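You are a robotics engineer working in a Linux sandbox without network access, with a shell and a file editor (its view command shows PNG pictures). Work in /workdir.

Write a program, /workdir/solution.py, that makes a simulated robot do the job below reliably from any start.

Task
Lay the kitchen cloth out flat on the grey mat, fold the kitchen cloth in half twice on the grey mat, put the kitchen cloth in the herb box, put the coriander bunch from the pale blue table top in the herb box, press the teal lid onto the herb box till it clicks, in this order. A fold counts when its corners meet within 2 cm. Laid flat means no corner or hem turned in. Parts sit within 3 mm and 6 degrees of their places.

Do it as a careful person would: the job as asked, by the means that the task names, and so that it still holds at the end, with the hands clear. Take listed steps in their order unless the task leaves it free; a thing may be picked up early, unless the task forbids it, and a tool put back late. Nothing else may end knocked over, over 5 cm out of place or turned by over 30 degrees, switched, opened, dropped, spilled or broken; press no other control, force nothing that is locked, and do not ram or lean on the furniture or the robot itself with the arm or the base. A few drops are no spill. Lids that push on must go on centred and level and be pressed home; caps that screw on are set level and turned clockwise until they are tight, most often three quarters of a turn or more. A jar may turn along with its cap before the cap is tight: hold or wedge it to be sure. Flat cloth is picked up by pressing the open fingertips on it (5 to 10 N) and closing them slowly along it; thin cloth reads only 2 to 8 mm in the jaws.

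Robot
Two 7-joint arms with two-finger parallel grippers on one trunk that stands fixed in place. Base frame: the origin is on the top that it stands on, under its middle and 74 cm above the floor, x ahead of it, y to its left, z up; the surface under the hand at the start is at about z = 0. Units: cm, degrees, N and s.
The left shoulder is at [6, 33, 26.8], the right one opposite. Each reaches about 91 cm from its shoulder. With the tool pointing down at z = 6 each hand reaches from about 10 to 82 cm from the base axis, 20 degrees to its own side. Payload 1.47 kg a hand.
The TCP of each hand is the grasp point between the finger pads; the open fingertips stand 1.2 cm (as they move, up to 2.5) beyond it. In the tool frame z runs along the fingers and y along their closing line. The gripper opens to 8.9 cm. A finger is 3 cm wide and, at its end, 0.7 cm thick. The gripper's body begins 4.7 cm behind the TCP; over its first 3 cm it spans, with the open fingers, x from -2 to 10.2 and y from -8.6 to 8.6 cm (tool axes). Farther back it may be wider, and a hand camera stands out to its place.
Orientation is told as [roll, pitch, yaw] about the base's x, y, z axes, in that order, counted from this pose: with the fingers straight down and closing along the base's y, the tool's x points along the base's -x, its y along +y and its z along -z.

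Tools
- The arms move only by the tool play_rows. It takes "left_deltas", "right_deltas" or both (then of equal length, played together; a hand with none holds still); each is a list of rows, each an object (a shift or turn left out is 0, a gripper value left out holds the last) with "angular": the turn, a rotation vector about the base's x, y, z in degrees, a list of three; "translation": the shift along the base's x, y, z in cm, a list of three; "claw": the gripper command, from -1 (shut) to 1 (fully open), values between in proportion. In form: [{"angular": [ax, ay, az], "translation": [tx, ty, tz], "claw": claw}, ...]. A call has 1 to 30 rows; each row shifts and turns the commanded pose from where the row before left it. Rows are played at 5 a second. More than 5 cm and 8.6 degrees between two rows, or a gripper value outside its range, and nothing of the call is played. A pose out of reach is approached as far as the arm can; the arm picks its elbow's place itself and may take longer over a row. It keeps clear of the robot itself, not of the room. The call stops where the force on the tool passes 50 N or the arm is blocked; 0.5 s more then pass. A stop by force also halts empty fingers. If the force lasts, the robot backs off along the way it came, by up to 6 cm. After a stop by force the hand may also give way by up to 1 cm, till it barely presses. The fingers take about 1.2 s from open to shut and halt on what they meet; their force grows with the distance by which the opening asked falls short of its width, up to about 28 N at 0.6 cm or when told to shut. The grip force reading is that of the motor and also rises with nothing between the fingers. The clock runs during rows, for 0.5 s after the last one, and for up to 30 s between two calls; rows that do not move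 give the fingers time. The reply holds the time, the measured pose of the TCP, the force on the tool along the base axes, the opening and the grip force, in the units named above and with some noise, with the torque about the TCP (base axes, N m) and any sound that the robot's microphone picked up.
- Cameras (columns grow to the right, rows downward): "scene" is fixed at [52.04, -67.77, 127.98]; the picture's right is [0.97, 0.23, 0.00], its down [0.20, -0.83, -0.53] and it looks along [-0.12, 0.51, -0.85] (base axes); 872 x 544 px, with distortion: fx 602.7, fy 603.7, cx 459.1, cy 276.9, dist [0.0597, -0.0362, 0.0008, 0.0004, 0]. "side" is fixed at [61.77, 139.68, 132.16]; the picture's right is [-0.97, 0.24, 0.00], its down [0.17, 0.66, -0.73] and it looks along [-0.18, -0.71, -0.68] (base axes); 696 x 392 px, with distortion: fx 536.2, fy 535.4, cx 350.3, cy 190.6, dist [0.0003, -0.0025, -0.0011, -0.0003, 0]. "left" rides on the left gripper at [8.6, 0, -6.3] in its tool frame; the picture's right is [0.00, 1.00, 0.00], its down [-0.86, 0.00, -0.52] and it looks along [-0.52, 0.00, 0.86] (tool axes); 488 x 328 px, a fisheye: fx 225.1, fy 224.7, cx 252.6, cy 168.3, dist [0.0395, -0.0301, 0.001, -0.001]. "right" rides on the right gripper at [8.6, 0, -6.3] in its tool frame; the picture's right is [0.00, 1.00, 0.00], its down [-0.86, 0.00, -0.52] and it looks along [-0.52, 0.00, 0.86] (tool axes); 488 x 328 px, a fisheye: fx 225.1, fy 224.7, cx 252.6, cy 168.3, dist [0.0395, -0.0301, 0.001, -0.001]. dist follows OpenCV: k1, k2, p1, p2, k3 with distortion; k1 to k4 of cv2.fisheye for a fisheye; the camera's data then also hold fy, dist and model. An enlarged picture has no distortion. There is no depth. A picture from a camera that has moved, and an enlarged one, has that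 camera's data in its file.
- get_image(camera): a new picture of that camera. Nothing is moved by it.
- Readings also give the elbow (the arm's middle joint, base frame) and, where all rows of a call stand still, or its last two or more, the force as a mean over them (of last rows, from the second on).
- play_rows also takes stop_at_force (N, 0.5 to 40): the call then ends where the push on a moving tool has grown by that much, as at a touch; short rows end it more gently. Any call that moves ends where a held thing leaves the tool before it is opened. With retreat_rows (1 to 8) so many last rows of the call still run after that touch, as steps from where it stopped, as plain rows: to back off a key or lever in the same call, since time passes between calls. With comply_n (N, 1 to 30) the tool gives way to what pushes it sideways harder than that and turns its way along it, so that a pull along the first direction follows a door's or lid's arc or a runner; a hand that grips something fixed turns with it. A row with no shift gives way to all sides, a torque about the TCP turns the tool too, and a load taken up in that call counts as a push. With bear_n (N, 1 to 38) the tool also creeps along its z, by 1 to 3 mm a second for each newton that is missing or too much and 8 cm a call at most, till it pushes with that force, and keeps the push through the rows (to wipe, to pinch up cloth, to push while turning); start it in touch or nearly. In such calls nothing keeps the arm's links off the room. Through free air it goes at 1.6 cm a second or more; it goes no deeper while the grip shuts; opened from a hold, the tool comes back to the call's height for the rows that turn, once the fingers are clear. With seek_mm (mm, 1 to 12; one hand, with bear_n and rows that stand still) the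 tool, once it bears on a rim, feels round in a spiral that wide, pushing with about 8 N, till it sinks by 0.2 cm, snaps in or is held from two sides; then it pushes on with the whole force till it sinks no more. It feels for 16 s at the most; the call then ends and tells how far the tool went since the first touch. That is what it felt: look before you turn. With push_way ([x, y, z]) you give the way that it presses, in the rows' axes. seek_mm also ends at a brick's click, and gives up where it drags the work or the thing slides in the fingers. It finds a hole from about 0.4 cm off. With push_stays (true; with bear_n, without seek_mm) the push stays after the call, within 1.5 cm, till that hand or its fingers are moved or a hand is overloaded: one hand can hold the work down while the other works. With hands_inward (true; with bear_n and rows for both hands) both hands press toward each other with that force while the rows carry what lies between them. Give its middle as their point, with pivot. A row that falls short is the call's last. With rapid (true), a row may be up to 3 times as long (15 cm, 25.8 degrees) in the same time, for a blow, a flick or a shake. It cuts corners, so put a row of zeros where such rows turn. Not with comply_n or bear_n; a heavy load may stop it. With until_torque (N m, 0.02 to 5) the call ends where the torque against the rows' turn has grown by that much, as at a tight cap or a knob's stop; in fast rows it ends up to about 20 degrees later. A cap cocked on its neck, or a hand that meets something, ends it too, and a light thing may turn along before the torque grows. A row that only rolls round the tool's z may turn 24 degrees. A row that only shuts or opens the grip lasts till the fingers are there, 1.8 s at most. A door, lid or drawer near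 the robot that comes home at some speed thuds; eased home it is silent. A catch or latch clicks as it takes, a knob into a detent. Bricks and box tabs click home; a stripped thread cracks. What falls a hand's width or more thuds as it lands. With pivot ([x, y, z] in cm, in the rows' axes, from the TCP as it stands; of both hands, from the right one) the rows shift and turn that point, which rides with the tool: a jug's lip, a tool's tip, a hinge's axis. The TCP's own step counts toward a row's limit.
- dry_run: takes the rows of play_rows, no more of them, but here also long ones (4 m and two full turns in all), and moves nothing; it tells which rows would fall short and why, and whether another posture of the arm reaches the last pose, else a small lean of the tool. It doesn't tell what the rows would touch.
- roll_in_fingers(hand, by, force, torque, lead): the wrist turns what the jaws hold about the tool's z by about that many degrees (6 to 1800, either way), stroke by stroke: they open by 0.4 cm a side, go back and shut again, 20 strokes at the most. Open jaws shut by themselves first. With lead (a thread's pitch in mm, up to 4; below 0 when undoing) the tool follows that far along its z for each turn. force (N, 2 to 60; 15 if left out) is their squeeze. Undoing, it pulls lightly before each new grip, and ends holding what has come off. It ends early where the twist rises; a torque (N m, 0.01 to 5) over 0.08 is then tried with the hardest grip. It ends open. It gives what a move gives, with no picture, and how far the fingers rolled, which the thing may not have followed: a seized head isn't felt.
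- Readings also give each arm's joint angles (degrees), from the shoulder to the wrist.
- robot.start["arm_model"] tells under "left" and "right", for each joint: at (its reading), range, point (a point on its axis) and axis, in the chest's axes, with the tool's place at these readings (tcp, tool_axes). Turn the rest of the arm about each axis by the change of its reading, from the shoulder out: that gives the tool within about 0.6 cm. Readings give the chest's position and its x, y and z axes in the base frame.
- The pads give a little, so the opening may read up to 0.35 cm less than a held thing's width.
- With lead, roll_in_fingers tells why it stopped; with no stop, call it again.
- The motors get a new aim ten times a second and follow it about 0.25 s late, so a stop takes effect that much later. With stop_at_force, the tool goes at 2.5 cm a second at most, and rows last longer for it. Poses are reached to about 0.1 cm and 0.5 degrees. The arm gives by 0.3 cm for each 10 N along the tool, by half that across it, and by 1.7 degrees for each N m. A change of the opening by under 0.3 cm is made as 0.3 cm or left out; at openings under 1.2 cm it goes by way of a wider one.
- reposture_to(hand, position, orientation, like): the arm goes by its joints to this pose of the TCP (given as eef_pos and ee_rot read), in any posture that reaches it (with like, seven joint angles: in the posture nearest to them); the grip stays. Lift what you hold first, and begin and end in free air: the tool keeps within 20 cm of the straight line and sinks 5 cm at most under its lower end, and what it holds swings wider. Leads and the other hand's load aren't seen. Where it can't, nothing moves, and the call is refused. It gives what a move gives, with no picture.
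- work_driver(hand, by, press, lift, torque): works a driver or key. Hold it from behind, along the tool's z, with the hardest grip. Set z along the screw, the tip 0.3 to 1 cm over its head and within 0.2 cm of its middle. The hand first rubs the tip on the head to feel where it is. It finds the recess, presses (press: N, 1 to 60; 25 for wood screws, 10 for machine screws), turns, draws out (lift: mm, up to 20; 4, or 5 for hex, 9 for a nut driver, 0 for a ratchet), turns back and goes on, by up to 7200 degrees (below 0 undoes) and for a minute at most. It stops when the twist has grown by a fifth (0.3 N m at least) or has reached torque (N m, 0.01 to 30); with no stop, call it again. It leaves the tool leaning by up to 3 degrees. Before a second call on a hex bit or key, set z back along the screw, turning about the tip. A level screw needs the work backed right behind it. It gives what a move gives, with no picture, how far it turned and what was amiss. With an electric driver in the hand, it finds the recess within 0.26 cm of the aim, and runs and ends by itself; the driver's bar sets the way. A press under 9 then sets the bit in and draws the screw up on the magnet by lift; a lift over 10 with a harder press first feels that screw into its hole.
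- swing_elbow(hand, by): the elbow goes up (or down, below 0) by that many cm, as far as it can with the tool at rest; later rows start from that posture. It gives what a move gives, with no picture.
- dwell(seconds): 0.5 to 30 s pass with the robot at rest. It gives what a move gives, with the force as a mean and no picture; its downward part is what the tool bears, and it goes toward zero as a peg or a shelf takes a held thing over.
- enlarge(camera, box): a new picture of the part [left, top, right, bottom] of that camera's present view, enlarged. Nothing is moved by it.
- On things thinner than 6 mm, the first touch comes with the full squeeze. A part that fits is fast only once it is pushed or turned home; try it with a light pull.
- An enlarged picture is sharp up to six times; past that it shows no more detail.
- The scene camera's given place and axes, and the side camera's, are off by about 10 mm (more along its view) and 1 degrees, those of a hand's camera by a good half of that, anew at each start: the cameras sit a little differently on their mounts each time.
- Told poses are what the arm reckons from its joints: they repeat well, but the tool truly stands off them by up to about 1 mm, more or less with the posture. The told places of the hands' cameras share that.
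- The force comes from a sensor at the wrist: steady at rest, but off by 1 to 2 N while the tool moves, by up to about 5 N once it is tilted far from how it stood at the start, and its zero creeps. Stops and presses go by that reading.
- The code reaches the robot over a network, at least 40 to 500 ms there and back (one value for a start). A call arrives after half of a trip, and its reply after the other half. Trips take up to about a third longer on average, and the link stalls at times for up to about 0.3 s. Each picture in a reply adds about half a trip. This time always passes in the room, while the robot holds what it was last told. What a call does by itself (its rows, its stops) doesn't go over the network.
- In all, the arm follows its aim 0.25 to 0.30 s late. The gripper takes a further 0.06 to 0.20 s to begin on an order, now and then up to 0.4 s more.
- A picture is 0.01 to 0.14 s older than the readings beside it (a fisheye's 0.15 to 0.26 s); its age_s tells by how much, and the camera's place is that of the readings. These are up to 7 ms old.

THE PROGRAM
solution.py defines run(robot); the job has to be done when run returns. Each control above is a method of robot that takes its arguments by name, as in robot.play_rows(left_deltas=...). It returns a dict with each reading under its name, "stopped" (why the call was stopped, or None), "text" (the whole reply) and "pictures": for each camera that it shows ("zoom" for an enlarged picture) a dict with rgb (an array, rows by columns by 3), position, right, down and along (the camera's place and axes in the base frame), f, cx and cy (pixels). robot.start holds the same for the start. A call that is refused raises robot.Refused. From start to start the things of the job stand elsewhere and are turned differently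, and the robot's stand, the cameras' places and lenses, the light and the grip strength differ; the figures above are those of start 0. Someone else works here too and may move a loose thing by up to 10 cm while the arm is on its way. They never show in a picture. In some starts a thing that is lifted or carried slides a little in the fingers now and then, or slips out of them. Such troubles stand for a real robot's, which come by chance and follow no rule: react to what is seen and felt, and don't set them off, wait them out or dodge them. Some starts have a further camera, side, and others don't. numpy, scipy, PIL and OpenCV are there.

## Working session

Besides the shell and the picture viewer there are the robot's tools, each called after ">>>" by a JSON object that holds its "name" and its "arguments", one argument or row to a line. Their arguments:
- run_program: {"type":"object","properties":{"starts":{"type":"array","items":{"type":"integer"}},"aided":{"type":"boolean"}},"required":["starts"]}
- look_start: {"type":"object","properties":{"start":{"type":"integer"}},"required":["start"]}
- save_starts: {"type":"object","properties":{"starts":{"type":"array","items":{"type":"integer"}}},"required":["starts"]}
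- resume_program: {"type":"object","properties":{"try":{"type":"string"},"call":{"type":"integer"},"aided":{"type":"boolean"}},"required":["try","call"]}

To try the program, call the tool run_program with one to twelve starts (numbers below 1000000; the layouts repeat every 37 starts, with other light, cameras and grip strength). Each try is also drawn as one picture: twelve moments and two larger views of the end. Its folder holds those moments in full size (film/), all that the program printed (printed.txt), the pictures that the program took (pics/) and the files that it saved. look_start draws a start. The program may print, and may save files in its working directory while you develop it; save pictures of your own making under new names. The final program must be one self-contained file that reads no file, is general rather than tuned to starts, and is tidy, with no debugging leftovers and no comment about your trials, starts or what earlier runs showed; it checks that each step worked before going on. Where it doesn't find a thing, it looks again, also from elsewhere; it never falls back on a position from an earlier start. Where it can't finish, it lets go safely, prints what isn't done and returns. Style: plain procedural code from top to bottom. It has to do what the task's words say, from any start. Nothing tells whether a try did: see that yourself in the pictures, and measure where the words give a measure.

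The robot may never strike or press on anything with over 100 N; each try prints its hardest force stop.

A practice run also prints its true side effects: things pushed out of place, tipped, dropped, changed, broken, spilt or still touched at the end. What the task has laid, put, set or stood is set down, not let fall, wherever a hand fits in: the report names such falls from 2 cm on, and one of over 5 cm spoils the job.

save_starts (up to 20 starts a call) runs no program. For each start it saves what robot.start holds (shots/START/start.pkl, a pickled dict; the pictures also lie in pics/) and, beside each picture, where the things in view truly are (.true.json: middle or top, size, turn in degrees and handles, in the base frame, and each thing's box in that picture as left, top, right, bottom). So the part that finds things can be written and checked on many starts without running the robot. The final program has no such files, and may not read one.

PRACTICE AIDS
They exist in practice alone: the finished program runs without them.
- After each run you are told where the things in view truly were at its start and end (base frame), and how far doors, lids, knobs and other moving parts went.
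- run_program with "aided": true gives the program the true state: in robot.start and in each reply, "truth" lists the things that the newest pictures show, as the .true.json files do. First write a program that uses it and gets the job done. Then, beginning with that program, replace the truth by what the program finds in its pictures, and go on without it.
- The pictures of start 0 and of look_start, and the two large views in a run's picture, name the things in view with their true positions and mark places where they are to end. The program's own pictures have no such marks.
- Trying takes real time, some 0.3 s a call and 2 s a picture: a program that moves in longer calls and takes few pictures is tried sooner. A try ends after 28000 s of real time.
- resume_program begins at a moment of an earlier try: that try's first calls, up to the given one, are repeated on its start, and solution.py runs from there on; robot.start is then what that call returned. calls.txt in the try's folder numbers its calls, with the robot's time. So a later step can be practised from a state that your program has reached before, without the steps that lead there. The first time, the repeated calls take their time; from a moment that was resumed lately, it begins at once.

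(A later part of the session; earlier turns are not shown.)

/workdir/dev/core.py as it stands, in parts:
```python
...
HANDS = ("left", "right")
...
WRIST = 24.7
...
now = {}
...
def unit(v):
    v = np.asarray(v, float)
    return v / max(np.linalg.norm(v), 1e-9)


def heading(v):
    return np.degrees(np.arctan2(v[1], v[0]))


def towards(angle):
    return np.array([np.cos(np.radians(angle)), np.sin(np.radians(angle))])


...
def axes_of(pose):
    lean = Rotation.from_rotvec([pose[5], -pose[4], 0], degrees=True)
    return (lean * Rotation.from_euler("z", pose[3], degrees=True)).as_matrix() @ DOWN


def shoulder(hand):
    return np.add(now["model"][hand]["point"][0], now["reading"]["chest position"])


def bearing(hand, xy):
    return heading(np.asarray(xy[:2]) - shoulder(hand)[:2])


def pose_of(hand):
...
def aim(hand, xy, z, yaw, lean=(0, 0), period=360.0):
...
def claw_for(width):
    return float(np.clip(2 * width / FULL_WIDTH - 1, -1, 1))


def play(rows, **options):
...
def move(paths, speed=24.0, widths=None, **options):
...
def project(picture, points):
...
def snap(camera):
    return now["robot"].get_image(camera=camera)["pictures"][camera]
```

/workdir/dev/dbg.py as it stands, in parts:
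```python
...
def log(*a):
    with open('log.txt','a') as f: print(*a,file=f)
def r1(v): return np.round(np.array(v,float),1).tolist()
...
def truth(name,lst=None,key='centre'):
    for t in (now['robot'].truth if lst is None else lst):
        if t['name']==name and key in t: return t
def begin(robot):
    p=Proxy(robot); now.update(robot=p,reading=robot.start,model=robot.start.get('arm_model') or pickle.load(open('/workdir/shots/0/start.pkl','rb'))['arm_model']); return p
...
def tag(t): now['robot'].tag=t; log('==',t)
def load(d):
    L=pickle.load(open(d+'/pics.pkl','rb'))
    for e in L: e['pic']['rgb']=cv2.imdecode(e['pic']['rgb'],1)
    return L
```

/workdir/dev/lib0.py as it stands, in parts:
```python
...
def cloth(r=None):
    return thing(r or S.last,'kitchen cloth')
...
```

View /tmp/m.png

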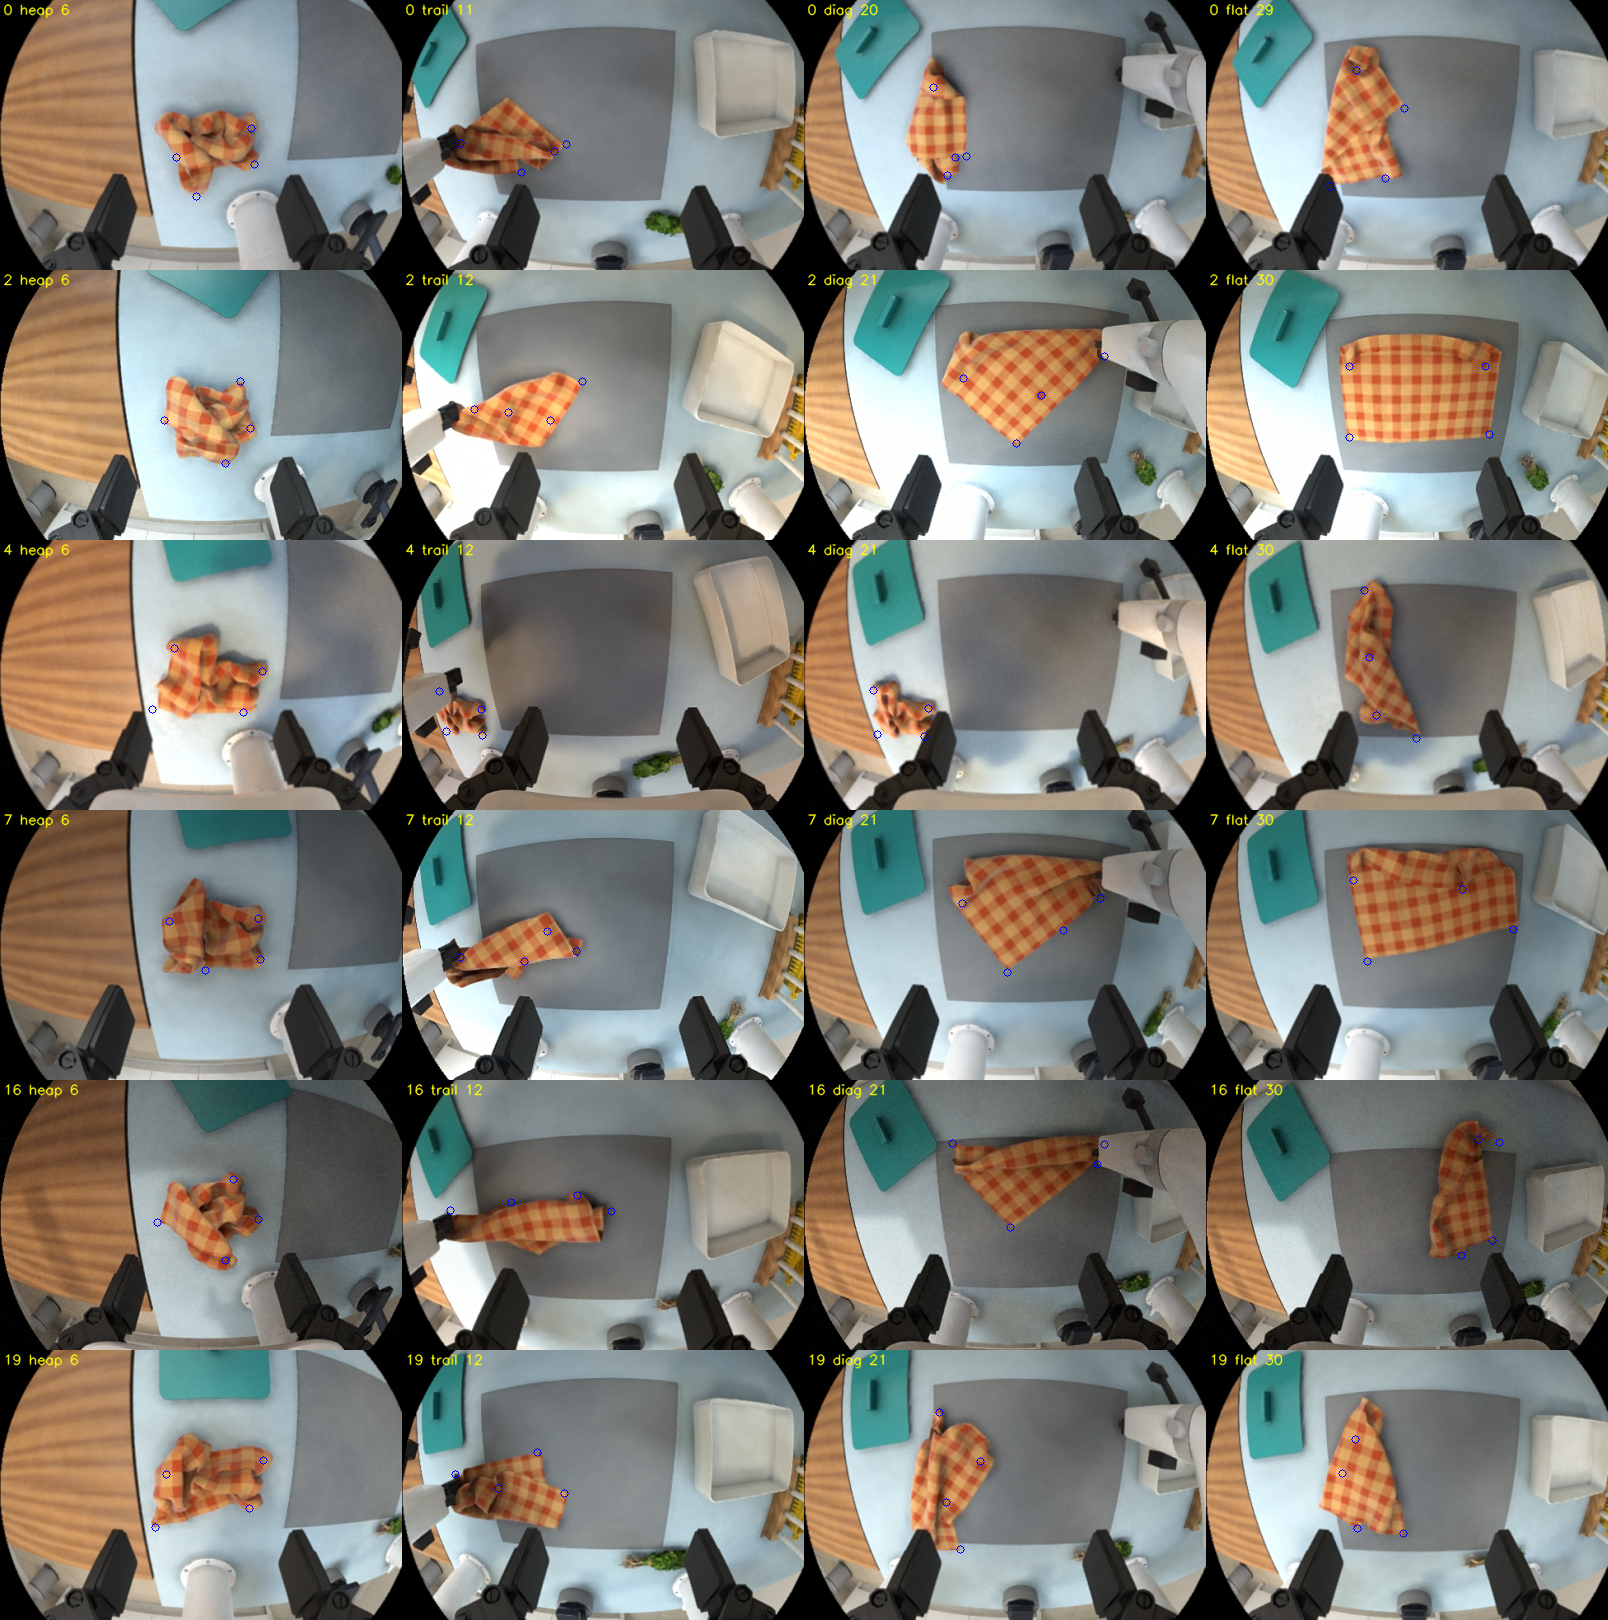

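```bash
cd /workdir; cat > solution.py <<'E'
import sys; sys.path.insert(0,'/workdir/dev')
from dbg import *
def oc(): return np.array(truth('kitchen cloth')['own_corners'])
def zoomtips(hand): now['robot'].enlarge(camera=hand,box=[172,150,332,300])
def test(hand,k,name,mode,centre,width,force,steps=4):
    c=oc(); o=[(k+1)%4,(k+3)%4]
    e=[unit(c[j,:2]-c[k,:2]) for j in o]; e.sort(key=lambda v:abs(v[0]))
    a=np.array([0,np.sign(e[0][1])]); b=np.array([1.,0])
    g=c[k,:2]+a*centre[0]+b*centre[1]
    close={'perp':(a-b),'bis':a+b,'a':a,'b':b}[mode]
    yaw=heading(close)+90
    top=aim(hand,g,7,yaw,period=180); low=aim(hand,g,3.2,top[3])
    tag(name)
    move({hand:[top,low]},widths={hand:width})
    t=now['reading']['time_s']
    play({hand:[{'translation':[0,0,0]}]*2+[{'claw':claw_for(w),'translation':[0,0,0.001]} for w in np.linspace(width,0,steps+1)[1:]]+[{'translation':[0,0,0]}]*2},bear_n=force)
    w0=now['reading'][hand+'_width']; t=now['reading']['time_s']-t; z=pose_of(hand)[2]
    move({hand:[aim(hand,g,7,top[3])]})
    p=pose_of(hand); rel=axes_of(p).T@(oc()[k]-p[:3])
    print(name,mode,centre,width,force,'t%.1f z%.2f'%(t,z),'w',w0,now['reading'][hand+'_width'],'corner rel',r1(rel),now['reading']['stopped'])
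    zoomtips(hand)
    move({hand:[aim(hand,g-(a+b)*.7,3.3,top[3])]})
    play({hand:[{'claw':claw_for(3)}]})
    move({hand:[aim(hand,g-(a+b)*.7,8,top[3])]})
    print('   after',oc()[k].tolist())
def run(robot):
    robot=begin(robot)
    test('right',0,'A','perp',(2.0,2.0),3.5,7)
    test('right',0,'B','bis',(1.2,1.2),4,7)
    test('right',0,'C','b',(1.5,1.3),4,7)
    test('right',0,'D','b',(1.5,1.8),3,7)
    test('right',0,'E','bis',(1.7,1.7),3,7)
    test('right',0,'F','perp',(1.3,1.3),2.5,7)
    test('right',0,'G','perp',(1.3,1.3),2.5,12)
    test('right',0,'H','b',(1.5,1.0),3,12)
E
tail -2 runs/006_start2/calls.txt
```

```text
29 94.6 s play_rows
30 94.7 s get_image
```

>>> {"name": "resume_program", "arguments": {
  "try": "006_start2",
  "call": 30,
  "aided": true
}}

```text
start 2: the program ran to its end; ended at 184 s after 56 calls; force stops 0; side effects: none; picture: runs/007_start2/film.png
truly, at the start (base frame, cm): kitchen cloth middle [22.8, 50.1, 2.0], its own corners [[19.9, 41.9, 0.1], [29.1, 44.3, 0.1], [22.7, 57.7, 2.6], [11.8, 46.4, 0.1]], 27% lying open; grey mat top [36.4, 18.0, 0.3], turned -90.0 degrees; herb box top [40.3, -17.1, 0.4], turned -103.0 degrees; coriander bunch middle [16.9, -13.6, 1.7], turned 44.0 degrees; herb box middle [40.3, -17.1, 3.5], turned -103.0 degrees; herb box lid middle [54.2, 47.3, 1.8], turned 146.0 degrees
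truly, at the end (base frame, cm): kitchen cloth middle [31.7, 12.3, 0.6], its own corners [[17.0, -1.1, 1.2], [32.1, 0.4, 1.0], [39.2, 24.7, 2.7], [23.6, 29.3, 1.1]], 80% lying open; grey mat top [36.4, 18.0, 0.3], turned -90.0 degrees; herb box top [40.3, -17.1, 0.4], turned -103.0 degrees; coriander bunch middle [16.9, -13.6, 1.7], turned 44.0 degrees; herb box middle [40.3, -17.1, 3.5], turned -103.0 degrees; herb box lid middle [54.2, 47.3, 1.8], turned 146.0 degrees; rack post middle [22.4, -35.0, 10.1], turned -90.0 degrees; rack post middle [28.4, -35.0, 10.1], turned -90.0 degrees; post holder middle [31.4, -35.0, 1.8], turned -90.0 degrees; rack post middle [34.4, -35.0, 10.1], turned -90.0 degrees; rack post middle [40.4, -35.0, 10.1], turned -90.0 degrees
A perp (2.0, 2.0) 3.5 7 t3.5 z2.92 w 0.24 0.24 corner rel [-2.9, 0.1, 1.5] None
   after [27.6, 2.2, 1.5]
B bis (1.2, 1.2) 4 7 t7.9 z2.91 w 0.19 0.19 corner rel [-0.0, 0.1, 1.9] None
   after [27.0, 1.9, 1.9]
C b (1.5, 1.3) 4 7 t3.8 z3.01 w 0.72 0.32 corner rel [-1.6, -0.0, 2.6] None
   after [23.9, 2.1, 0.9]
D b (1.5, 1.8) 3 7 t3.2 z3.02 w 0.96 0.45 corner rel [-1.6, -0.1, 2.7] None
   after [20.8, 2.2, 0.4]
E bis (1.7, 1.7) 3 7 t4.0 z2.99 w 0.19 0.19 corner rel [0.7, -0.8, 3.4] None
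   after [20.0, 1.4, 0.4]
F perp (1.3, 1.3) 2.5 7 t3.5 z2.92 w 0.24 0.24 corner rel [-2.6, -0.0, 2.1] None
   after [18.8, 0.8, 0.4]
G perp (1.3, 1.3) 2.5 12 t2.8 z2.98 w 0.24 0.24 corner rel [-2.2, 0.1, 2.5] None
   after [17.7, 0.3, 0.5]
H b (1.5, 1.0) 3 12 t7.6 z2.93 w 0.16 0.16 corner rel [-1.4, 0.1, 2.1] None
   after [17.0, -1.1, 1.2]
```

```bash
cd /workdir; python3 dev/show.py 007 all 4 400
```

```text
(no output)
```

View /tmp/m.png

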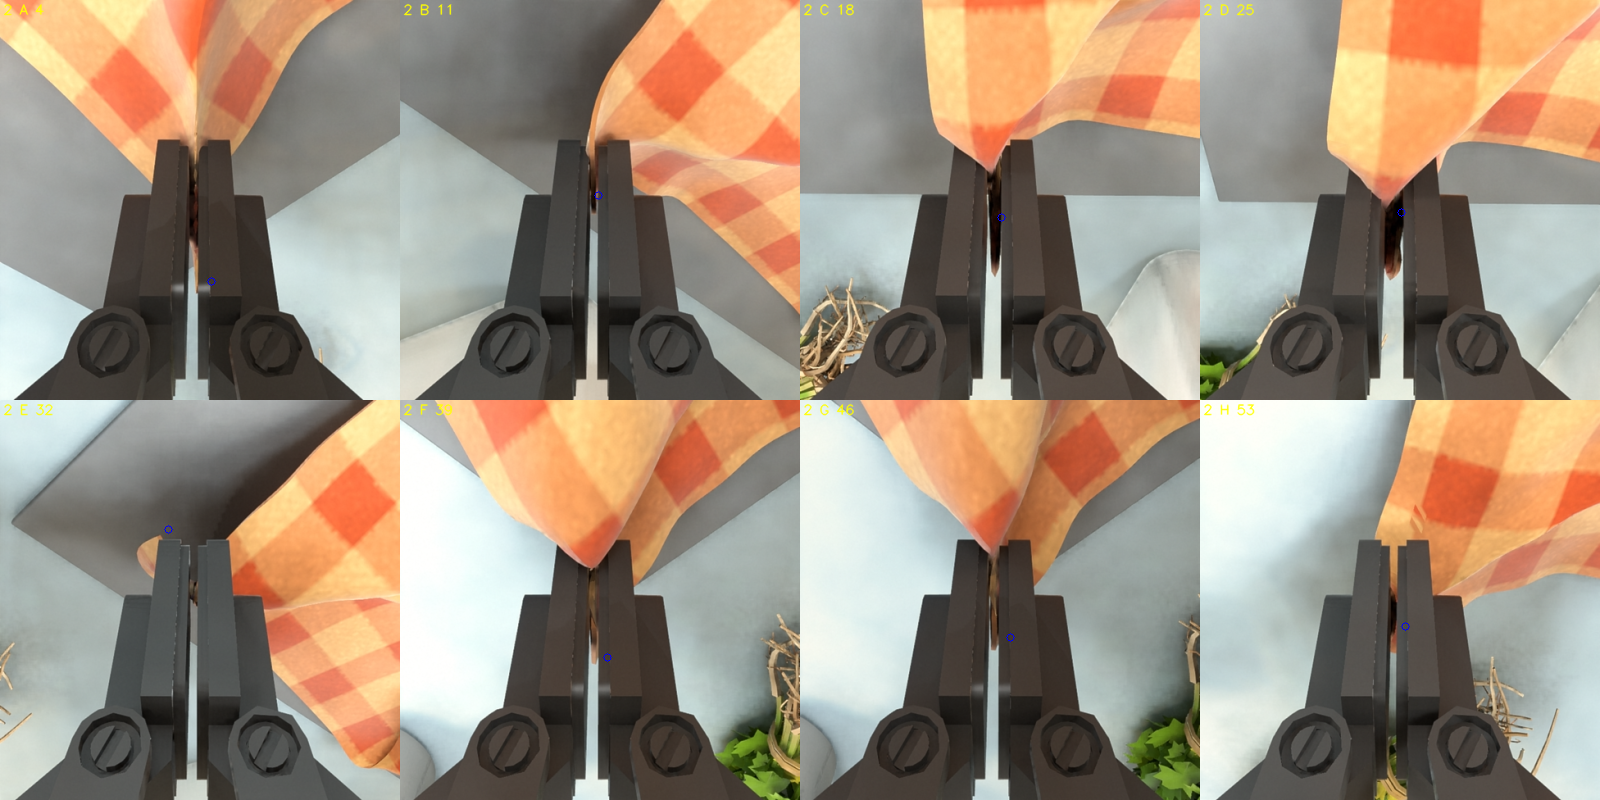

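```bash
cd /workdir; python3 dev/show.py 006 survey 4 328
```

```text
(no output)
```

View /tmp/m.png

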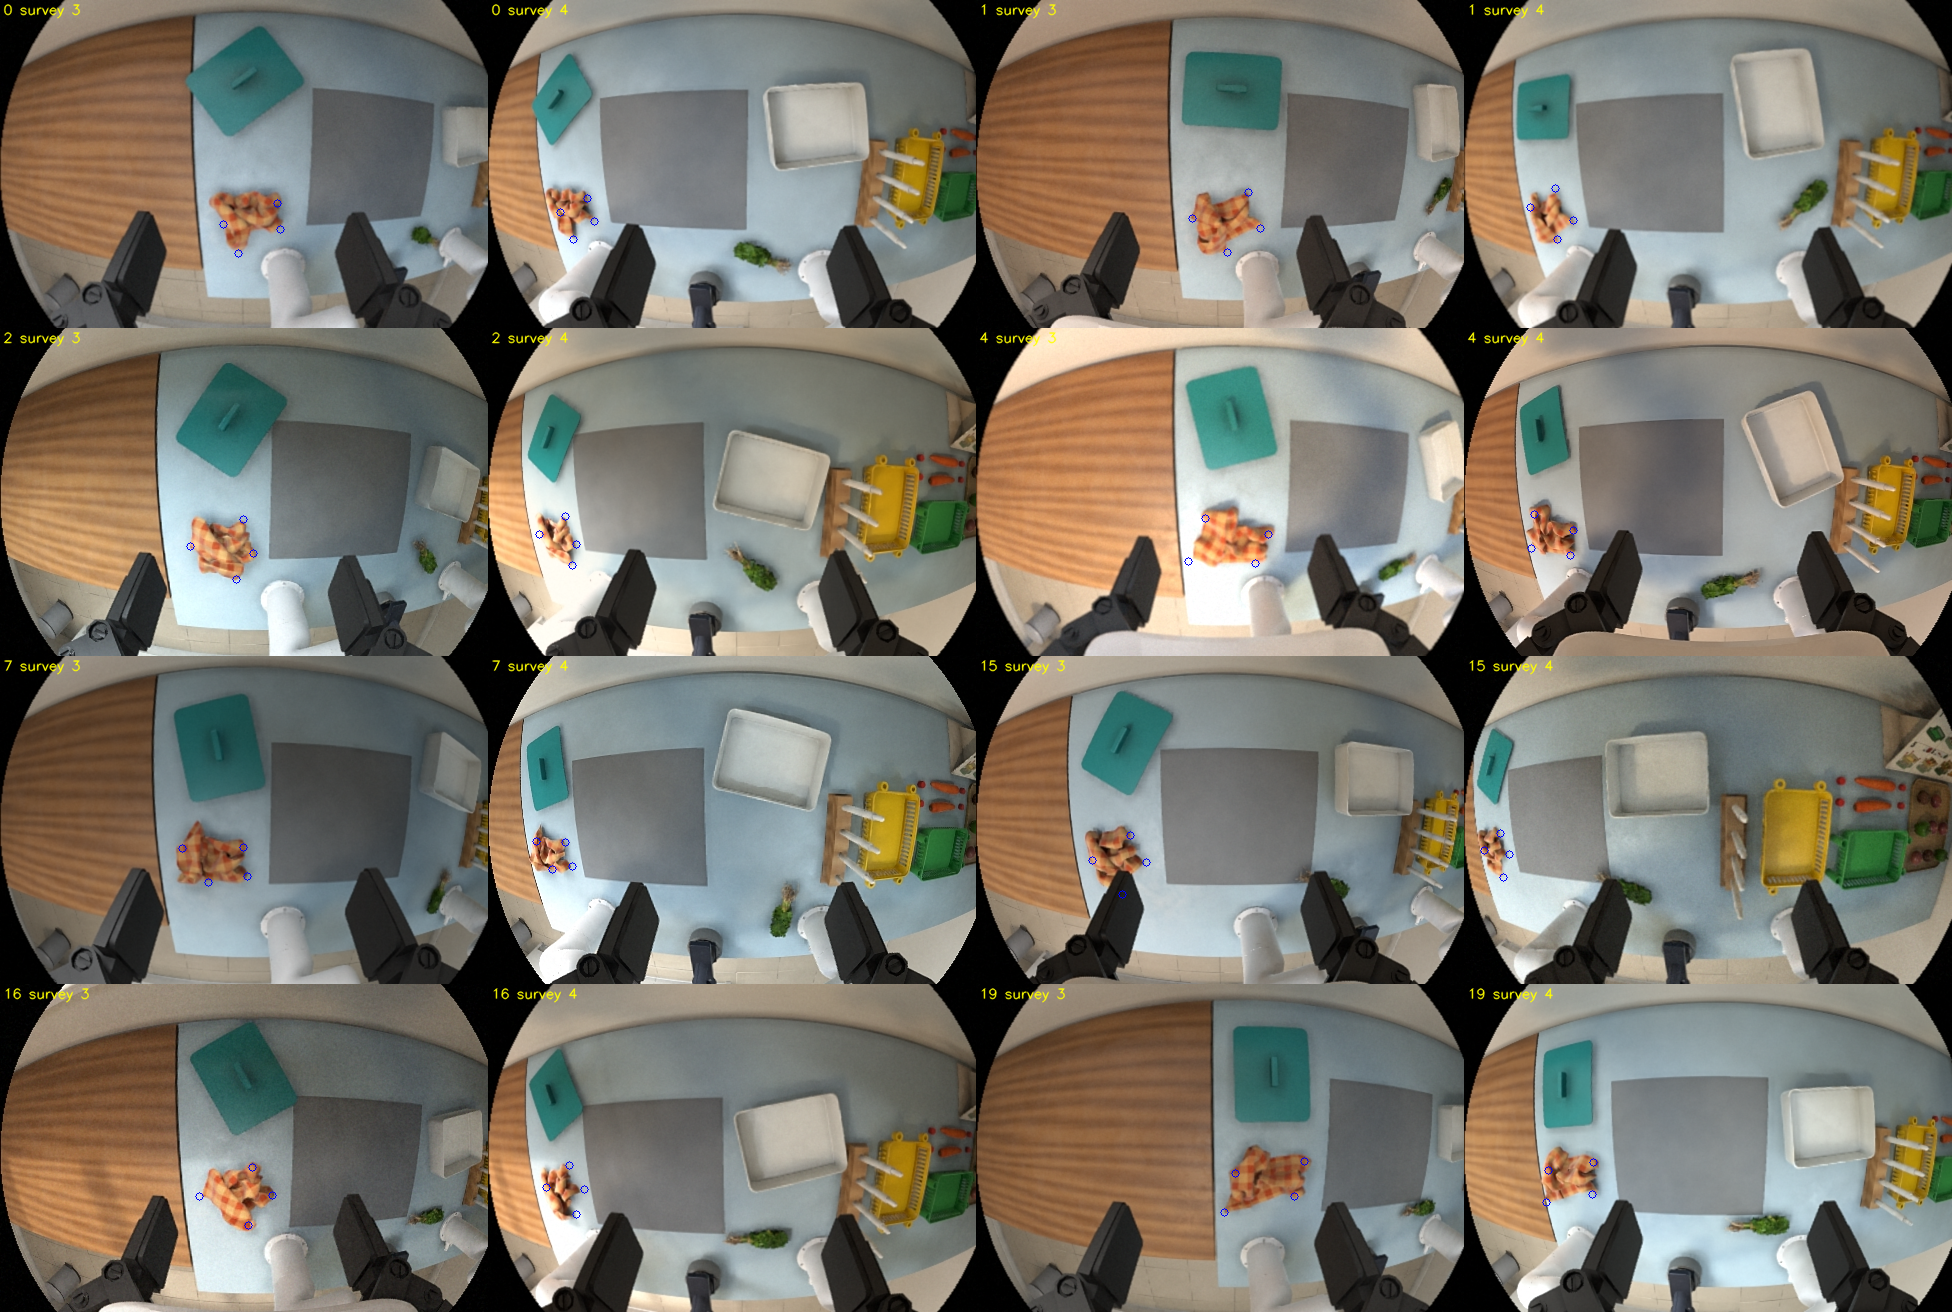

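```bash
cd /workdir; cat >> dev/core.py <<'E'


CAMERA_IN_TOOL = np.array([8.6, 0.0, -6.3])
MAT_SIZE = (39.0, 35.0)
MAT_Z = 0.3


def corrected(picture, error=None):
    error = now["camera_error"][picture["hand"]] if error is None else error
    axes = np.stack([picture["right"], picture["down"], picture["along"]], axis=1)
    turned = axes @ Rotation.from_rotvec(error[3:], degrees=True).as_matrix()
    return dict(picture, position=picture["position"] + axes @ error[:3],
                right=turned[:, 0], down=turned[:, 1], along=turned[:, 2])


def sample(picture, points):
    """Colours at world points, and which of those points the picture shows."""
    pixels = project(picture, points).astype(np.float32)
    u, v = pixels[..., 0], pixels[..., 1]
    height, width = picture["rgb"].shape[:2]
    colours = cv2.remap(picture["rgb"].astype(np.float32), u, v, cv2.INTER_LINEAR, borderMode=cv2.BORDER_REPLICATE)
    rays = np.asarray(points, float) - picture["position"]
    side, low, deep = (rays @ picture[axis] for axis in ("right", "down", "along"))
    fingers = (low > 0.17 * deep) & (np.abs(side) > 0.3 * deep) | (low > 0.62 * deep)
    return colours, (u > 1) & (u < width - 2) & (v > 1) & (v < height - 2) & ~fingers


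def top_view(picture, centre, half, z, step):
    """The picture as seen straight from above on the plane at height z; rows run along x and columns along y."""
    ticks = np.arange(-half, half + step / 2, step)
    x, y = np.meshgrid(centre[0] + ticks, centre[1] + ticks, indexing="ij")
    colours, seen = sample(picture, np.stack([x, y, np.full_like(x, z)], axis=-1))
    return {"rgb": colours, "seen": seen, "xy": np.stack([x, y], axis=-1), "step": step, "picture": picture}


def tones(rgb):
    """Log brightness, red over blue, and red over green."""
    logs = np.log(rgb + 8.0)
    return logs.mean(axis=-1), logs[..., 0] - logs[..., 2], logs[..., 0] - logs[..., 1]


def frame_of(angle):
    return np.array([towards(angle), towards(angle + 90)])


def side_points(size, margin, spacing):
    """Points along the sides of a centred rectangle, their outward normals and the numbers of their sides."""
    points, normals, sides = [], [], []
    for side, normal in enumerate(np.array([[1.0, 0], [0, 1], [-1, 0], [0, -1]])):
        reach = size[1 - side % 2] / 2 - margin
        for along in np.arange(-reach, reach + 1e-6, spacing):
            points.append(normal * size[side % 2] / 2 + along * np.abs(normal[::-1]))
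            normals.append(normal)
            sides.append(side)
    return np.array(points), np.array(normals), np.array(sides)


def match_rectangle(view, field, size, gap):
    """The centre, turn and score of the rectangle across whose sides the field falls most evenly."""
    step, best = view["step"], (None, 0.0, -np.inf)
    points, normals, sides = side_points(size, 1.5, 1.5)
    pad = int(np.hypot(*size) / 2 / step + gap / step + 2)
    padded = np.pad(np.where(view["seen"], field, np.nan), pad, constant_values=np.nan).astype(np.float32)
    count = field.shape[0]
    for angle in range(0, 180, 3):
        totals = np.zeros((4, count, count), np.float32)
        inner = np.round((points - gap * normals) @ frame_of(angle) / step).astype(int) + pad
        outer = np.round((points + gap * normals) @ frame_of(angle) / step).astype(int) + pad
        for (a, b), (c, d), side in zip(inner, outer, sides):
            drop = padded[a:a + count, b:b + count] - padded[c:c + count, d:d + count]
            totals[side] += np.nan_to_num(np.clip(drop, -1, 1)) / np.sum(sides == side)
        score = (totals.mean(axis=0) + totals.min(axis=0)) / 2
        index = np.unravel_index(np.argmax(score), score.shape)
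        if score[index] > best[2]:
            best = (view["xy"][index], float(angle), float(score[index]))
    return best


def edge_points(picture, field_of, centre, angle, size, z, reach, least):
    """World points at which the field falls most steeply across the sides of a rectangle, with their sides."""
    points, normals, sides = side_points(size, 2.5, 0.5)
    offsets = np.arange(-reach, reach + 0.01, 0.05)
    lines = centre + (points[:, None] + offsets[None, :, None] * normals[:, None]) @ frame_of(angle)
    colours, seen = sample(picture, np.dstack([lines, np.full(lines.shape[:2], z)]))
    field = ndimage.gaussian_filter1d(field_of(colours), 1.0, axis=0)
    fall = -ndimage.gaussian_filter1d(field, 4.0, axis=1, order=1) * 10
    peak = fall.argmax(axis=1)
    rows = np.arange(len(peak))
    good = seen.all(axis=1) & (fall[rows, peak] > least) & (peak > 2) & (peak < len(offsets) - 3)
    return np.c_[lines[rows, peak], np.full(len(rows), z)][good], sides[good]


def side_misfit(points, sides, centre, angle, size):
    local = (points[:, :2] - centre) @ frame_of(angle).T
    return local[np.arange(len(sides)), sides % 2] * np.where(sides < 2, 1, -1) - np.asarray(size)[sides % 2] / 2


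def to_plane(picture, rays, z):
    """Where rays, given in the camera's own axes, meet the plane at height z."""
    ways = rays @ np.stack([picture["right"], picture["down"], picture["along"]])
    return picture["position"] + ways * ((z - picture["position"][2]) / ways[:, 2:])


def rays_to(picture, points):
    return (points - picture["position"]) @ np.stack([picture["right"], picture["down"], picture["along"]], axis=1)


def mat_field(rgb):
    """High on the dark grey of the mat and low on the pale blue around it."""
    light, warm, _ = tones(rgb)
    return (np.clip(warm, -0.5, 0.4) - light) / 0.25


def spot_mat(picture):
    view = top_view(picture, picture["position"], 60, MAT_Z, 0.8)
    field = cv2.GaussianBlur(mat_field(view["rgb"]), (0, 0), 0.6)
    return match_rectangle(view, field, MAT_SIZE, 1.3)


def calibrate(pictures, centre, angle):
    """Fit the mat's rectangle and the mounting errors of both hand cameras to the mat's edges in several views."""
    spread = np.tile([0.5, 0.5, 0.5, 0.6, 0.6, 0.6], 2)
    values = np.r_[centre, angle, MAT_SIZE, np.zeros(12)]

    def camera(picture, values):
        return corrected(picture, values[5:].reshape(2, 6)[HANDS.index(picture["hand"])])

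    def misfit(values, edges):
        parts = [side_misfit(to_plane(camera(picture, values), rays, MAT_Z), sides, values[:2], values[2], values[3:5])
                 for picture, rays, sides in edges]
        return np.concatenate(parts + [0.2 * values[5:] / spread])

    for reach, slack in ((3.0, 0.4), (1.2, 0.1), (0.7, 0.05)):
        edges = []
        for picture in pictures:
            view = camera(picture, values)
            points, sides = edge_points(view, mat_field, values[:2], values[2], values[3:5], MAT_Z, reach, 0.3)
            edges.append((picture, rays_to(view, points), sides))
        fit = optimize.least_squares(misfit, values, args=(edges,), loss="cauchy", f_scale=slack, x_scale="jac")
        values = fit.x
    now["camera_error"] = dict(zip(HANDS, values[5:].reshape(2, 6)))
    return {"centre": values[:2], "angle": values[2], "size": values[3:5], "misfit": np.median(np.abs(fit.fun)), "n": len(fit.fun)}


def view_pose(hand, xy, height, yaw=180.0, lean=15.0):
    """A pose of the hand, as near as the arm gets, with its camera at this height over the place."""
    tilt = -lean * towards(yaw)
    offset = axes_of(np.r_[0, 0, 0, yaw, tilt]) @ CAMERA_IN_TOOL
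    place = np.asarray(xy[:2]) - offset[:2]
    radius = np.linalg.norm(place - shoulder(hand)[:2])
    place = place + towards(bearing(hand, place)) * (np.clip(radius, 21, 68) - radius)
    return aim(hand, place, height - offset[2], yaw, tilt)


def shoot(hand, centre=None, half=None, z=0.0):
    """A picture from the hand's camera: all of its view, or enlarged on a square of the table."""
    if centre is None:
        return dict(snap(hand), hand=hand)
    pose = pose_of(hand)
    axes = axes_of(pose)
    lens = dict(now["lenses"][hand], position=pose[:3] + axes @ CAMERA_IN_TOOL, right=axes[:, 1],
                down=axes @ [-0.856, 0, -0.516], along=axes @ [-0.516, 0, 0.856])
    ring = [[*(np.asarray(centre[:2]) + 1.05 * half * towards(angle)), z] for angle in range(0, 360, 15)]
    pixels = np.clip(project(lens, ring), 0, lens["rgb"].shape[1::-1])
    box = [int(v) for v in (*pixels.min(axis=0), *pixels.max(axis=0))]
    return dict(now["robot"].enlarge(camera=hand, box=box)["pictures"]["zoom"], hand=hand)
E
sed -i 's/^def begin(robot):/def begin(robot):\n    now["lenses"]={h:(robot.start.get("pictures",{}).get(h) or robot.get_image(camera=h)["pictures"][h]) for h in HANDS}; now["camera_error"]={h:np.zeros(6) for h in HANDS}/' dev/dbg.py
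cat > /tmp/t1.py <<'E'
import sys; sys.path.insert(0,'/workdir/dev')
from dbg import *
import glob
np.set_printoptions(precision=2,suppress=True,linewidth=150)
for d in sorted(glob.glob('/workdir/runs/006_*')):
    L=load(d); m=truth('grey mat',L[0]['truth'],'top')['top']
    t=time.time()
    R=[spot_mat(e['pic']) for e in L[:2]]
    print(d[-8:],m,R,'%.1f'%(time.time()-t))
    c,a,s=max(R,key=lambda r:r[2]); t=time.time()
    print('   ',calibrate([dict(e['pic'],hand=e['camera']) for e in L],c,a),now['camera_error'],'%.1f'%(time.time()-t))
E
python3 /tmp/t1.py
```

```text
6_start0 [36.4, 8.0, 0.3] [(array([38.76,  8.46]), 90.0, 0.4128270745277405), (array([37.22,  7.73]), 90.0, 0.6579545736312866)] 3.5
    {'centre': array([37.72,  8.26]), 'angle': np.float64(89.86340116211879), 'size': array([39.01, 34.97]), 'misfit': np.float64(0.004359384253284304), 'n': 1147} {'left': array([ 0.09, -1.03,  0.1 , -0.83, -0.21, -0.01]), 'right': array([-0.06, -1.24,  0.21, -0.3 , -0.04, -0.18])} 0.9
6_start1 [36.4, 8.0, 0.3] [(array([36.44,  9.14]), 87.0, 0.40838998556137085), (array([34.78,  7.48]), 90.0, 0.6701109409332275)] 3.5
    {'centre': array([37.24,  8.74]), 'angle': np.float64(89.92131425828731), 'size': array([39.1 , 35.03]), 'misfit': np.float64(0.028484311566558063), 'n': 1159} {'left': array([-0.02, -0.7 , -0.72, -0.  , -0.29, -0.38]), 'right': array([-0.96, -1.13, -0.19,  0.3 ,  0.27,  0.57])} 1.3
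_start15 [36.4, 38.0, 0.3] [(array([37.14, 38.77]), 90.0, 0.8819296360015869), (array([ 56.98, -42.03]), 90.0, 0.3150371313095093)] 3.2
    {'centre': array([38.05, 40.34]), 'angle': np.float64(90.15864412198886), 'size': array([39.09, 35.01]), 'misfit': np.float64(0.011936155411355287), 'n': 1251} {'left': array([-1.97, -1.47, -0.92,  0.05,  0.64, -0.07]), 'right': array([-2.14, -2.14, -0.54,  0.02,  0.66, -0.44])} 0.6
_start16 [31.4, 13.0, 0.3] [(array([32.45, 12.48]), 90.0, 0.4659091532230377), (array([30.78, 13.86]), 90.0, 0.5352272987365723)] 3.2
    {'centre': array([33.08, 13.16]), 'angle': np.float64(90.00605772087576), 'size': array([38.96, 34.99]), 'misfit': np.float64(0.008124040163432156), 'n': 1106} {'left': array([ 0.01, -1.49, -1.13, -0.16, -0.57,  0.45]), 'right': array([-0.02, -1.44,  0.6 ,  0.61,  0.5 ,  0.05])} 0.7
_start19 [36.4, -2.0, 0.3] [(array([55.58, 61.87]), 0.0, 0.29698070883750916), (array([37.05, -2.15]), 90.0, 0.722686767578125)] 2.5
    {'centre': array([37.51, -1.8 ]), 'angle': np.float64(90.00303423552289), 'size': array([39.01, 34.96]), 'misfit': np.float64(0.009166426373759862), 'n': 1139} {'left': array([ 0.02, -0.9 ,  0.42,  0.1 , -0.46, -0.  ]), 'right': array([-0.43, -0.83, -0.29,  0.33, -0.71, -0.4 ])} 0.8
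6_start2 [36.4, 18.0, 0.3] [(array([37.08, 18.92]), 90.0, 0.5774619579315186), (array([37.07, 18.98]), 90.0, 0.473584920167923)] 2.5
    {'centre': array([37.18, 18.57]), 'angle': np.float64(90.1216408255627), 'size': array([39.01, 34.99]), 'misfit': np.float64(0.026953891911471572), 'n': 1173} {'left': array([-0.01, -1.07, -0.11, -0.03, -0.35, -0.65]), 'right': array([-0.21, -0.82, -0.42,  0.53,  0.32, -0.19])} 0.8
6_start4 [36.4, 8.0, 0.3] [(array([37.07,  8.44]), 90.0, 0.407954603433609), (array([37.  ,  6.99]), 90.0, 0.6707106828689575)] 2.4
    {'centre': array([36.4 ,  8.13]), 'angle': np.float64(90.16800874542133), 'size': array([38.9 , 34.89]), 'misfit': np.float64(0.005041100522449327), 'n': 1226} {'left': array([-0.09,  0.  , -1.52, -0.61, -0.64,  0.22]), 'right': array([ 0.03,  0.65, -0.82,  0.37, -0.09, -0.55])} 0.6
6_start7 [36.4, 18.0, 0.3] [(array([36.34, 17.98]), 90.0, 0.5768775343894958), (array([37.09, 17.91]), 90.0, 0.47939637303352356)] 2.7
    {'centre': array([37.31, 17.94]), 'angle': np.float64(89.94135984312055), 'size': array([39.12, 35.06]), 'misfit': np.float64(0.005334616637142631), 'n': 1164} {'left': array([ 0.01, -0.44,  1.  , -0.67,  0.08, -0.04]), 'right': array([-0.02, -1.19, -0.09, -0.34,  0.29,  0.05])} 0.7
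```

```bash
cd /workdir; cat > dev/cloth.py <<'E'
from core import *

CLOTH_SIZE = (32.0, 22.0)
TIP_DEPTH = 2.5
HAND_BALLS = np.array([[0, 0, 0.5, 3.0], [0, 3, -6, 4.5], [0, -3, -6, 4.5], [8.6, 0, -6.3, 2.8], [-1, 0, -12, 6.5],
                       [0, 0, -19, 5.5], [0, 0, -25, 6.0]])


def arm_balls(hand, pose):
    """Balls (x, y, z, radius) that cover the hand and the forearm, with the elbow up."""
    axes, base = axes_of(pose), shoulder(hand)
    arm = pose[:3] - WRIST * axes[:, 2] - base
    wrist = arm - 7.6 * unit(arm - axes[:, 2] * (arm @ axes[:, 2]))
    length = np.linalg.norm(wrist)
    along = np.clip((length ** 2 + 29.8 ** 2 - 35.1 ** 2) / (2 * length), -29.8, 29.8)
    elbow = unit(wrist) * along + unit([0, 0, 1] - unit(wrist) * unit(wrist)[2]) * np.sqrt(29.8 ** 2 - along ** 2)
    forearm = np.c_[base + np.linspace(wrist, elbow, 5), np.full(5, 7.0)]
    return np.vstack([np.c_[pose[:3] + HAND_BALLS[:, :3] @ axes.T, HAND_BALLS[:, 3]], forearm])


def gap_between(first, second):
    return np.min(np.linalg.norm(first[:, None, :3] - second[None, :, :3], axis=2) - first[:, 3:] - second[:, 3])


def strain(hand, pose):
    """How awkward a pose is: 0 for an easy one, 1 and more for one to avoid."""
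    twist = max(0, abs(pose[3] - bearing(hand, pose) + 180) - 110) / 40
    tilt = np.abs(axes_of(pose)[2, :2]) @ [1.5, 7]
    return twist ** 2 + tilt


def cloth_mask(view):
    rgb = cv2.GaussianBlur(view["rgb"], (0, 0), 0.08 / view["step"] + 0.3)
    light, warm, red = tones(rgb)
    plain = view["seen"] & (warm < 0.35) & (light > 4)
    warm, red = warm - np.percentile(warm[plain], 75), red - np.percentile(red[plain], 75)
    checks = (red > 0.62) & view["seen"] & (light > 3.4)
    near = ndimage.distance_transform_edt(~checks) * view["step"] < 3.6
    mask = (warm > 0.33) & (red > 0.08) & near & view["seen"]
    size = int(0.3 / view["step"]) * 2 + 1
    disc = cv2.getStructuringElement(cv2.MORPH_ELLIPSE, (size, size))
    mask = cv2.morphologyEx(cv2.morphologyEx(mask.astype(np.uint8), cv2.MORPH_CLOSE, disc), cv2.MORPH_OPEN, disc)
    labels, count = ndimage.label(mask)
    if not count:
        return None
    index = np.arange(1, count + 1)
    mix = np.minimum(ndimage.sum(checks, labels, index), ndimage.sum(red < 0.5, labels, index))
    if mix.max() * view["step"] ** 2 < 8:
        return None
    return ndimage.binary_fill_holes(labels == index[mix.argmax()])


def outline_of(view, mask):
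    """The mask's outline as world points 0.1 cm apart, counter-clockwise."""
    contours, _ = cv2.findContours(mask.astype(np.uint8), cv2.RETR_EXTERNAL, cv2.CHAIN_APPROX_NONE)
    pixels = max(contours, key=len)[:, 0]
    points = ndimage.gaussian_filter1d(view["xy"][pixels[:, 1], pixels[:, 0]], 1.5, axis=0, mode="wrap")
    if cv2.contourArea(points.astype(np.float32), oriented=True) < 0:
        points = points[::-1]
    run = np.r_[0, np.cumsum(np.linalg.norm(np.diff(points, axis=0), axis=1))]
    return np.stack([np.interp(np.arange(0, run[-1], 0.1), run, column) for column in points.T], axis=1)


def cross(a, b):
    return a[..., 0] * b[..., 1] - a[..., 1] * b[..., 0]


def find_tips(view, mask, outline):
    """The outline's convex tips; 'clean' tells how much each looks like one bare corner of the cloth."""
    ahead, behind = np.roll(outline, -25, axis=0) - outline, np.roll(outline, 25, axis=0) - outline
    opening = np.degrees(np.arctan2(cross(ahead, behind), np.sum(ahead * behind, axis=1))) % 360
    peaks = np.flatnonzero((opening < 145) & (opening == ndimage.minimum_filter1d(opening, 35, mode="wrap")))
    red = ndimage.gaussian_filter(tones(view["rgb"])[2], 0.15 / view["step"])
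    slope = np.gradient(red, axis=0) + 1j * np.gradient(red, axis=1)
    inside = ndimage.distance_transform_edt(mask) * view["step"] > 0.45
    tips = []
    for peak in peaks:
        sides, rough = [], 0.0
        for way in (1, -1):
            points = outline[(peak + way * np.arange(6, 42)) % len(outline)]
            _, spread, axes = np.linalg.svd(points - points.mean(axis=0), full_matrices=False)
            sides.append(axes[0] * np.sign(axes[0] @ (points[-1] - points[0])))
            rough = max(rough, spread[1] / 6)
        angle = (heading(sides[1]) - heading(sides[0])) % 360
        inward = towards(heading(sides[0]) + angle / 2)
        patch = slope[inside & (np.linalg.norm(view["xy"] - outline[peak], axis=-1) < 5)]
        grain = np.sum(patch ** 4 / (np.abs(patch) ** 2 + 1e-12)) / (np.sum(np.abs(patch) ** 2) + 1e-9)
        aligned = -np.real(grain * np.exp(-4j * np.radians(heading(inward))))
        clean = np.clip(aligned / 0.7, 0, 1) * np.exp(-((angle - 90) / 22) ** 2 - (rough / 0.2) ** 2)
        tips.append({"at": outline[peak], "inward": inward, "sides": sides, "angle": angle, "clean": clean, "index": peak, "aligned": aligned, "rough": rough})
    return tips


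def read_cloth(view):
    mask = cloth_mask(view)
    if mask is None:
        return None
    outline = outline_of(view, mask)
    centre, size, angle = cv2.minAreaRect(outline.astype(np.float32))
    if size[0] < size[1]:
        size, angle = size[::-1], angle + 90
    whole = not np.any(ndimage.binary_dilation(mask, iterations=3) & ~ndimage.binary_erosion(view["seen"]))
    return {"view": view, "mask": mask, "outline": outline, "tips": find_tips(view, mask, outline), "whole": whole,
            "area": mask.sum() * view["step"] ** 2, "centre": np.array(centre), "size": np.array(size), "angle": angle}
E
cat >> dev/dbg.py <<'E'
def draw(shape,extra=(),name=None,corners=None,scale=1.0):
    v=shape['view']; im=np.ascontiguousarray(np.clip(v['rgb'],0,255).astype(np.uint8)[:,:,::-1]); im[~v['seen']]//=2
    k=scale*0.1/v['step']*0+scale*v['step']/0.1; im=cv2.resize(im,None,fx=k,fy=k); o=v['xy'][0,0]
    def px(p): q=((np.array(p[:2])-o)/v['step']+.5)*k; return int(q[1]),int(q[0])
    cv2.polylines(im,[np.array([px(p) for p in shape['outline'][::3]])],True,(0,255,0),1)
    for t in shape['tips']:
        cv2.line(im,px(t['at']),px(t['at']+1.5*t['inward']),(0,0,0),2)
        cv2.putText(im,'%d/%d'%(t['clean']*100,t['angle']),px(t['at']-1.5*t['inward']-[0,1.5]),0,.4,(255,255,255),1,cv2.LINE_AA)
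    for p in extra: cv2.drawMarker(im,px(p),(255,0,255),cv2.MARKER_CROSS,14,2)
    for p in corners if corners is not None else []: cv2.circle(im,px(p),4,(255,0,0),2)
    cv2.putText(im,'%s A%d %.1fx%.1f'%(name,shape['area'],*shape['size']),(3,14),0,0.45,(0,255,255),1,cv2.LINE_AA)
    return im
def sheet(ims,cols,out='/tmp/m.png',H=None):
    if H: ims=[cv2.resize(im,(int(im.shape[1]*H/im.shape[0]),H),interpolation=cv2.INTER_AREA) for im in ims]
    rows=[np.hstack(ims[i:i+cols]) for i in range(0,len(ims),cols)]
    W=max(r.shape[1] for r in rows)
    cv2.imwrite(out,np.vstack([np.pad(r,((0,0),(0,W-r.shape[1]),(0,0))) for r in rows]))
E
cat > /tmp/t2.py <<'E'
import sys; sys.path.insert(0,'/workdir/dev')
from dbg import *
from cloth import *
import glob
ims=[]
for d in sorted(glob.glob('/workdir/runs/006_*')):
    if d.endswith(('15','t1')): continue
    for e in load(d)[2:]:
        c=truth('kitchen cloth',e['truth'])
        s=read_cloth(top_view(e['pic'],c['centre'],22,0.4,0.1))
        if s: ims.append(draw(s,name=d[-2:]+e['tag'],corners=c['own_corners'],scale=.75))
sheet(ims,6)
E
time python3 /tmp/t2.py
```

```text
real	0m7.771s
user	0m6.764s
sys	0m1.185s
```

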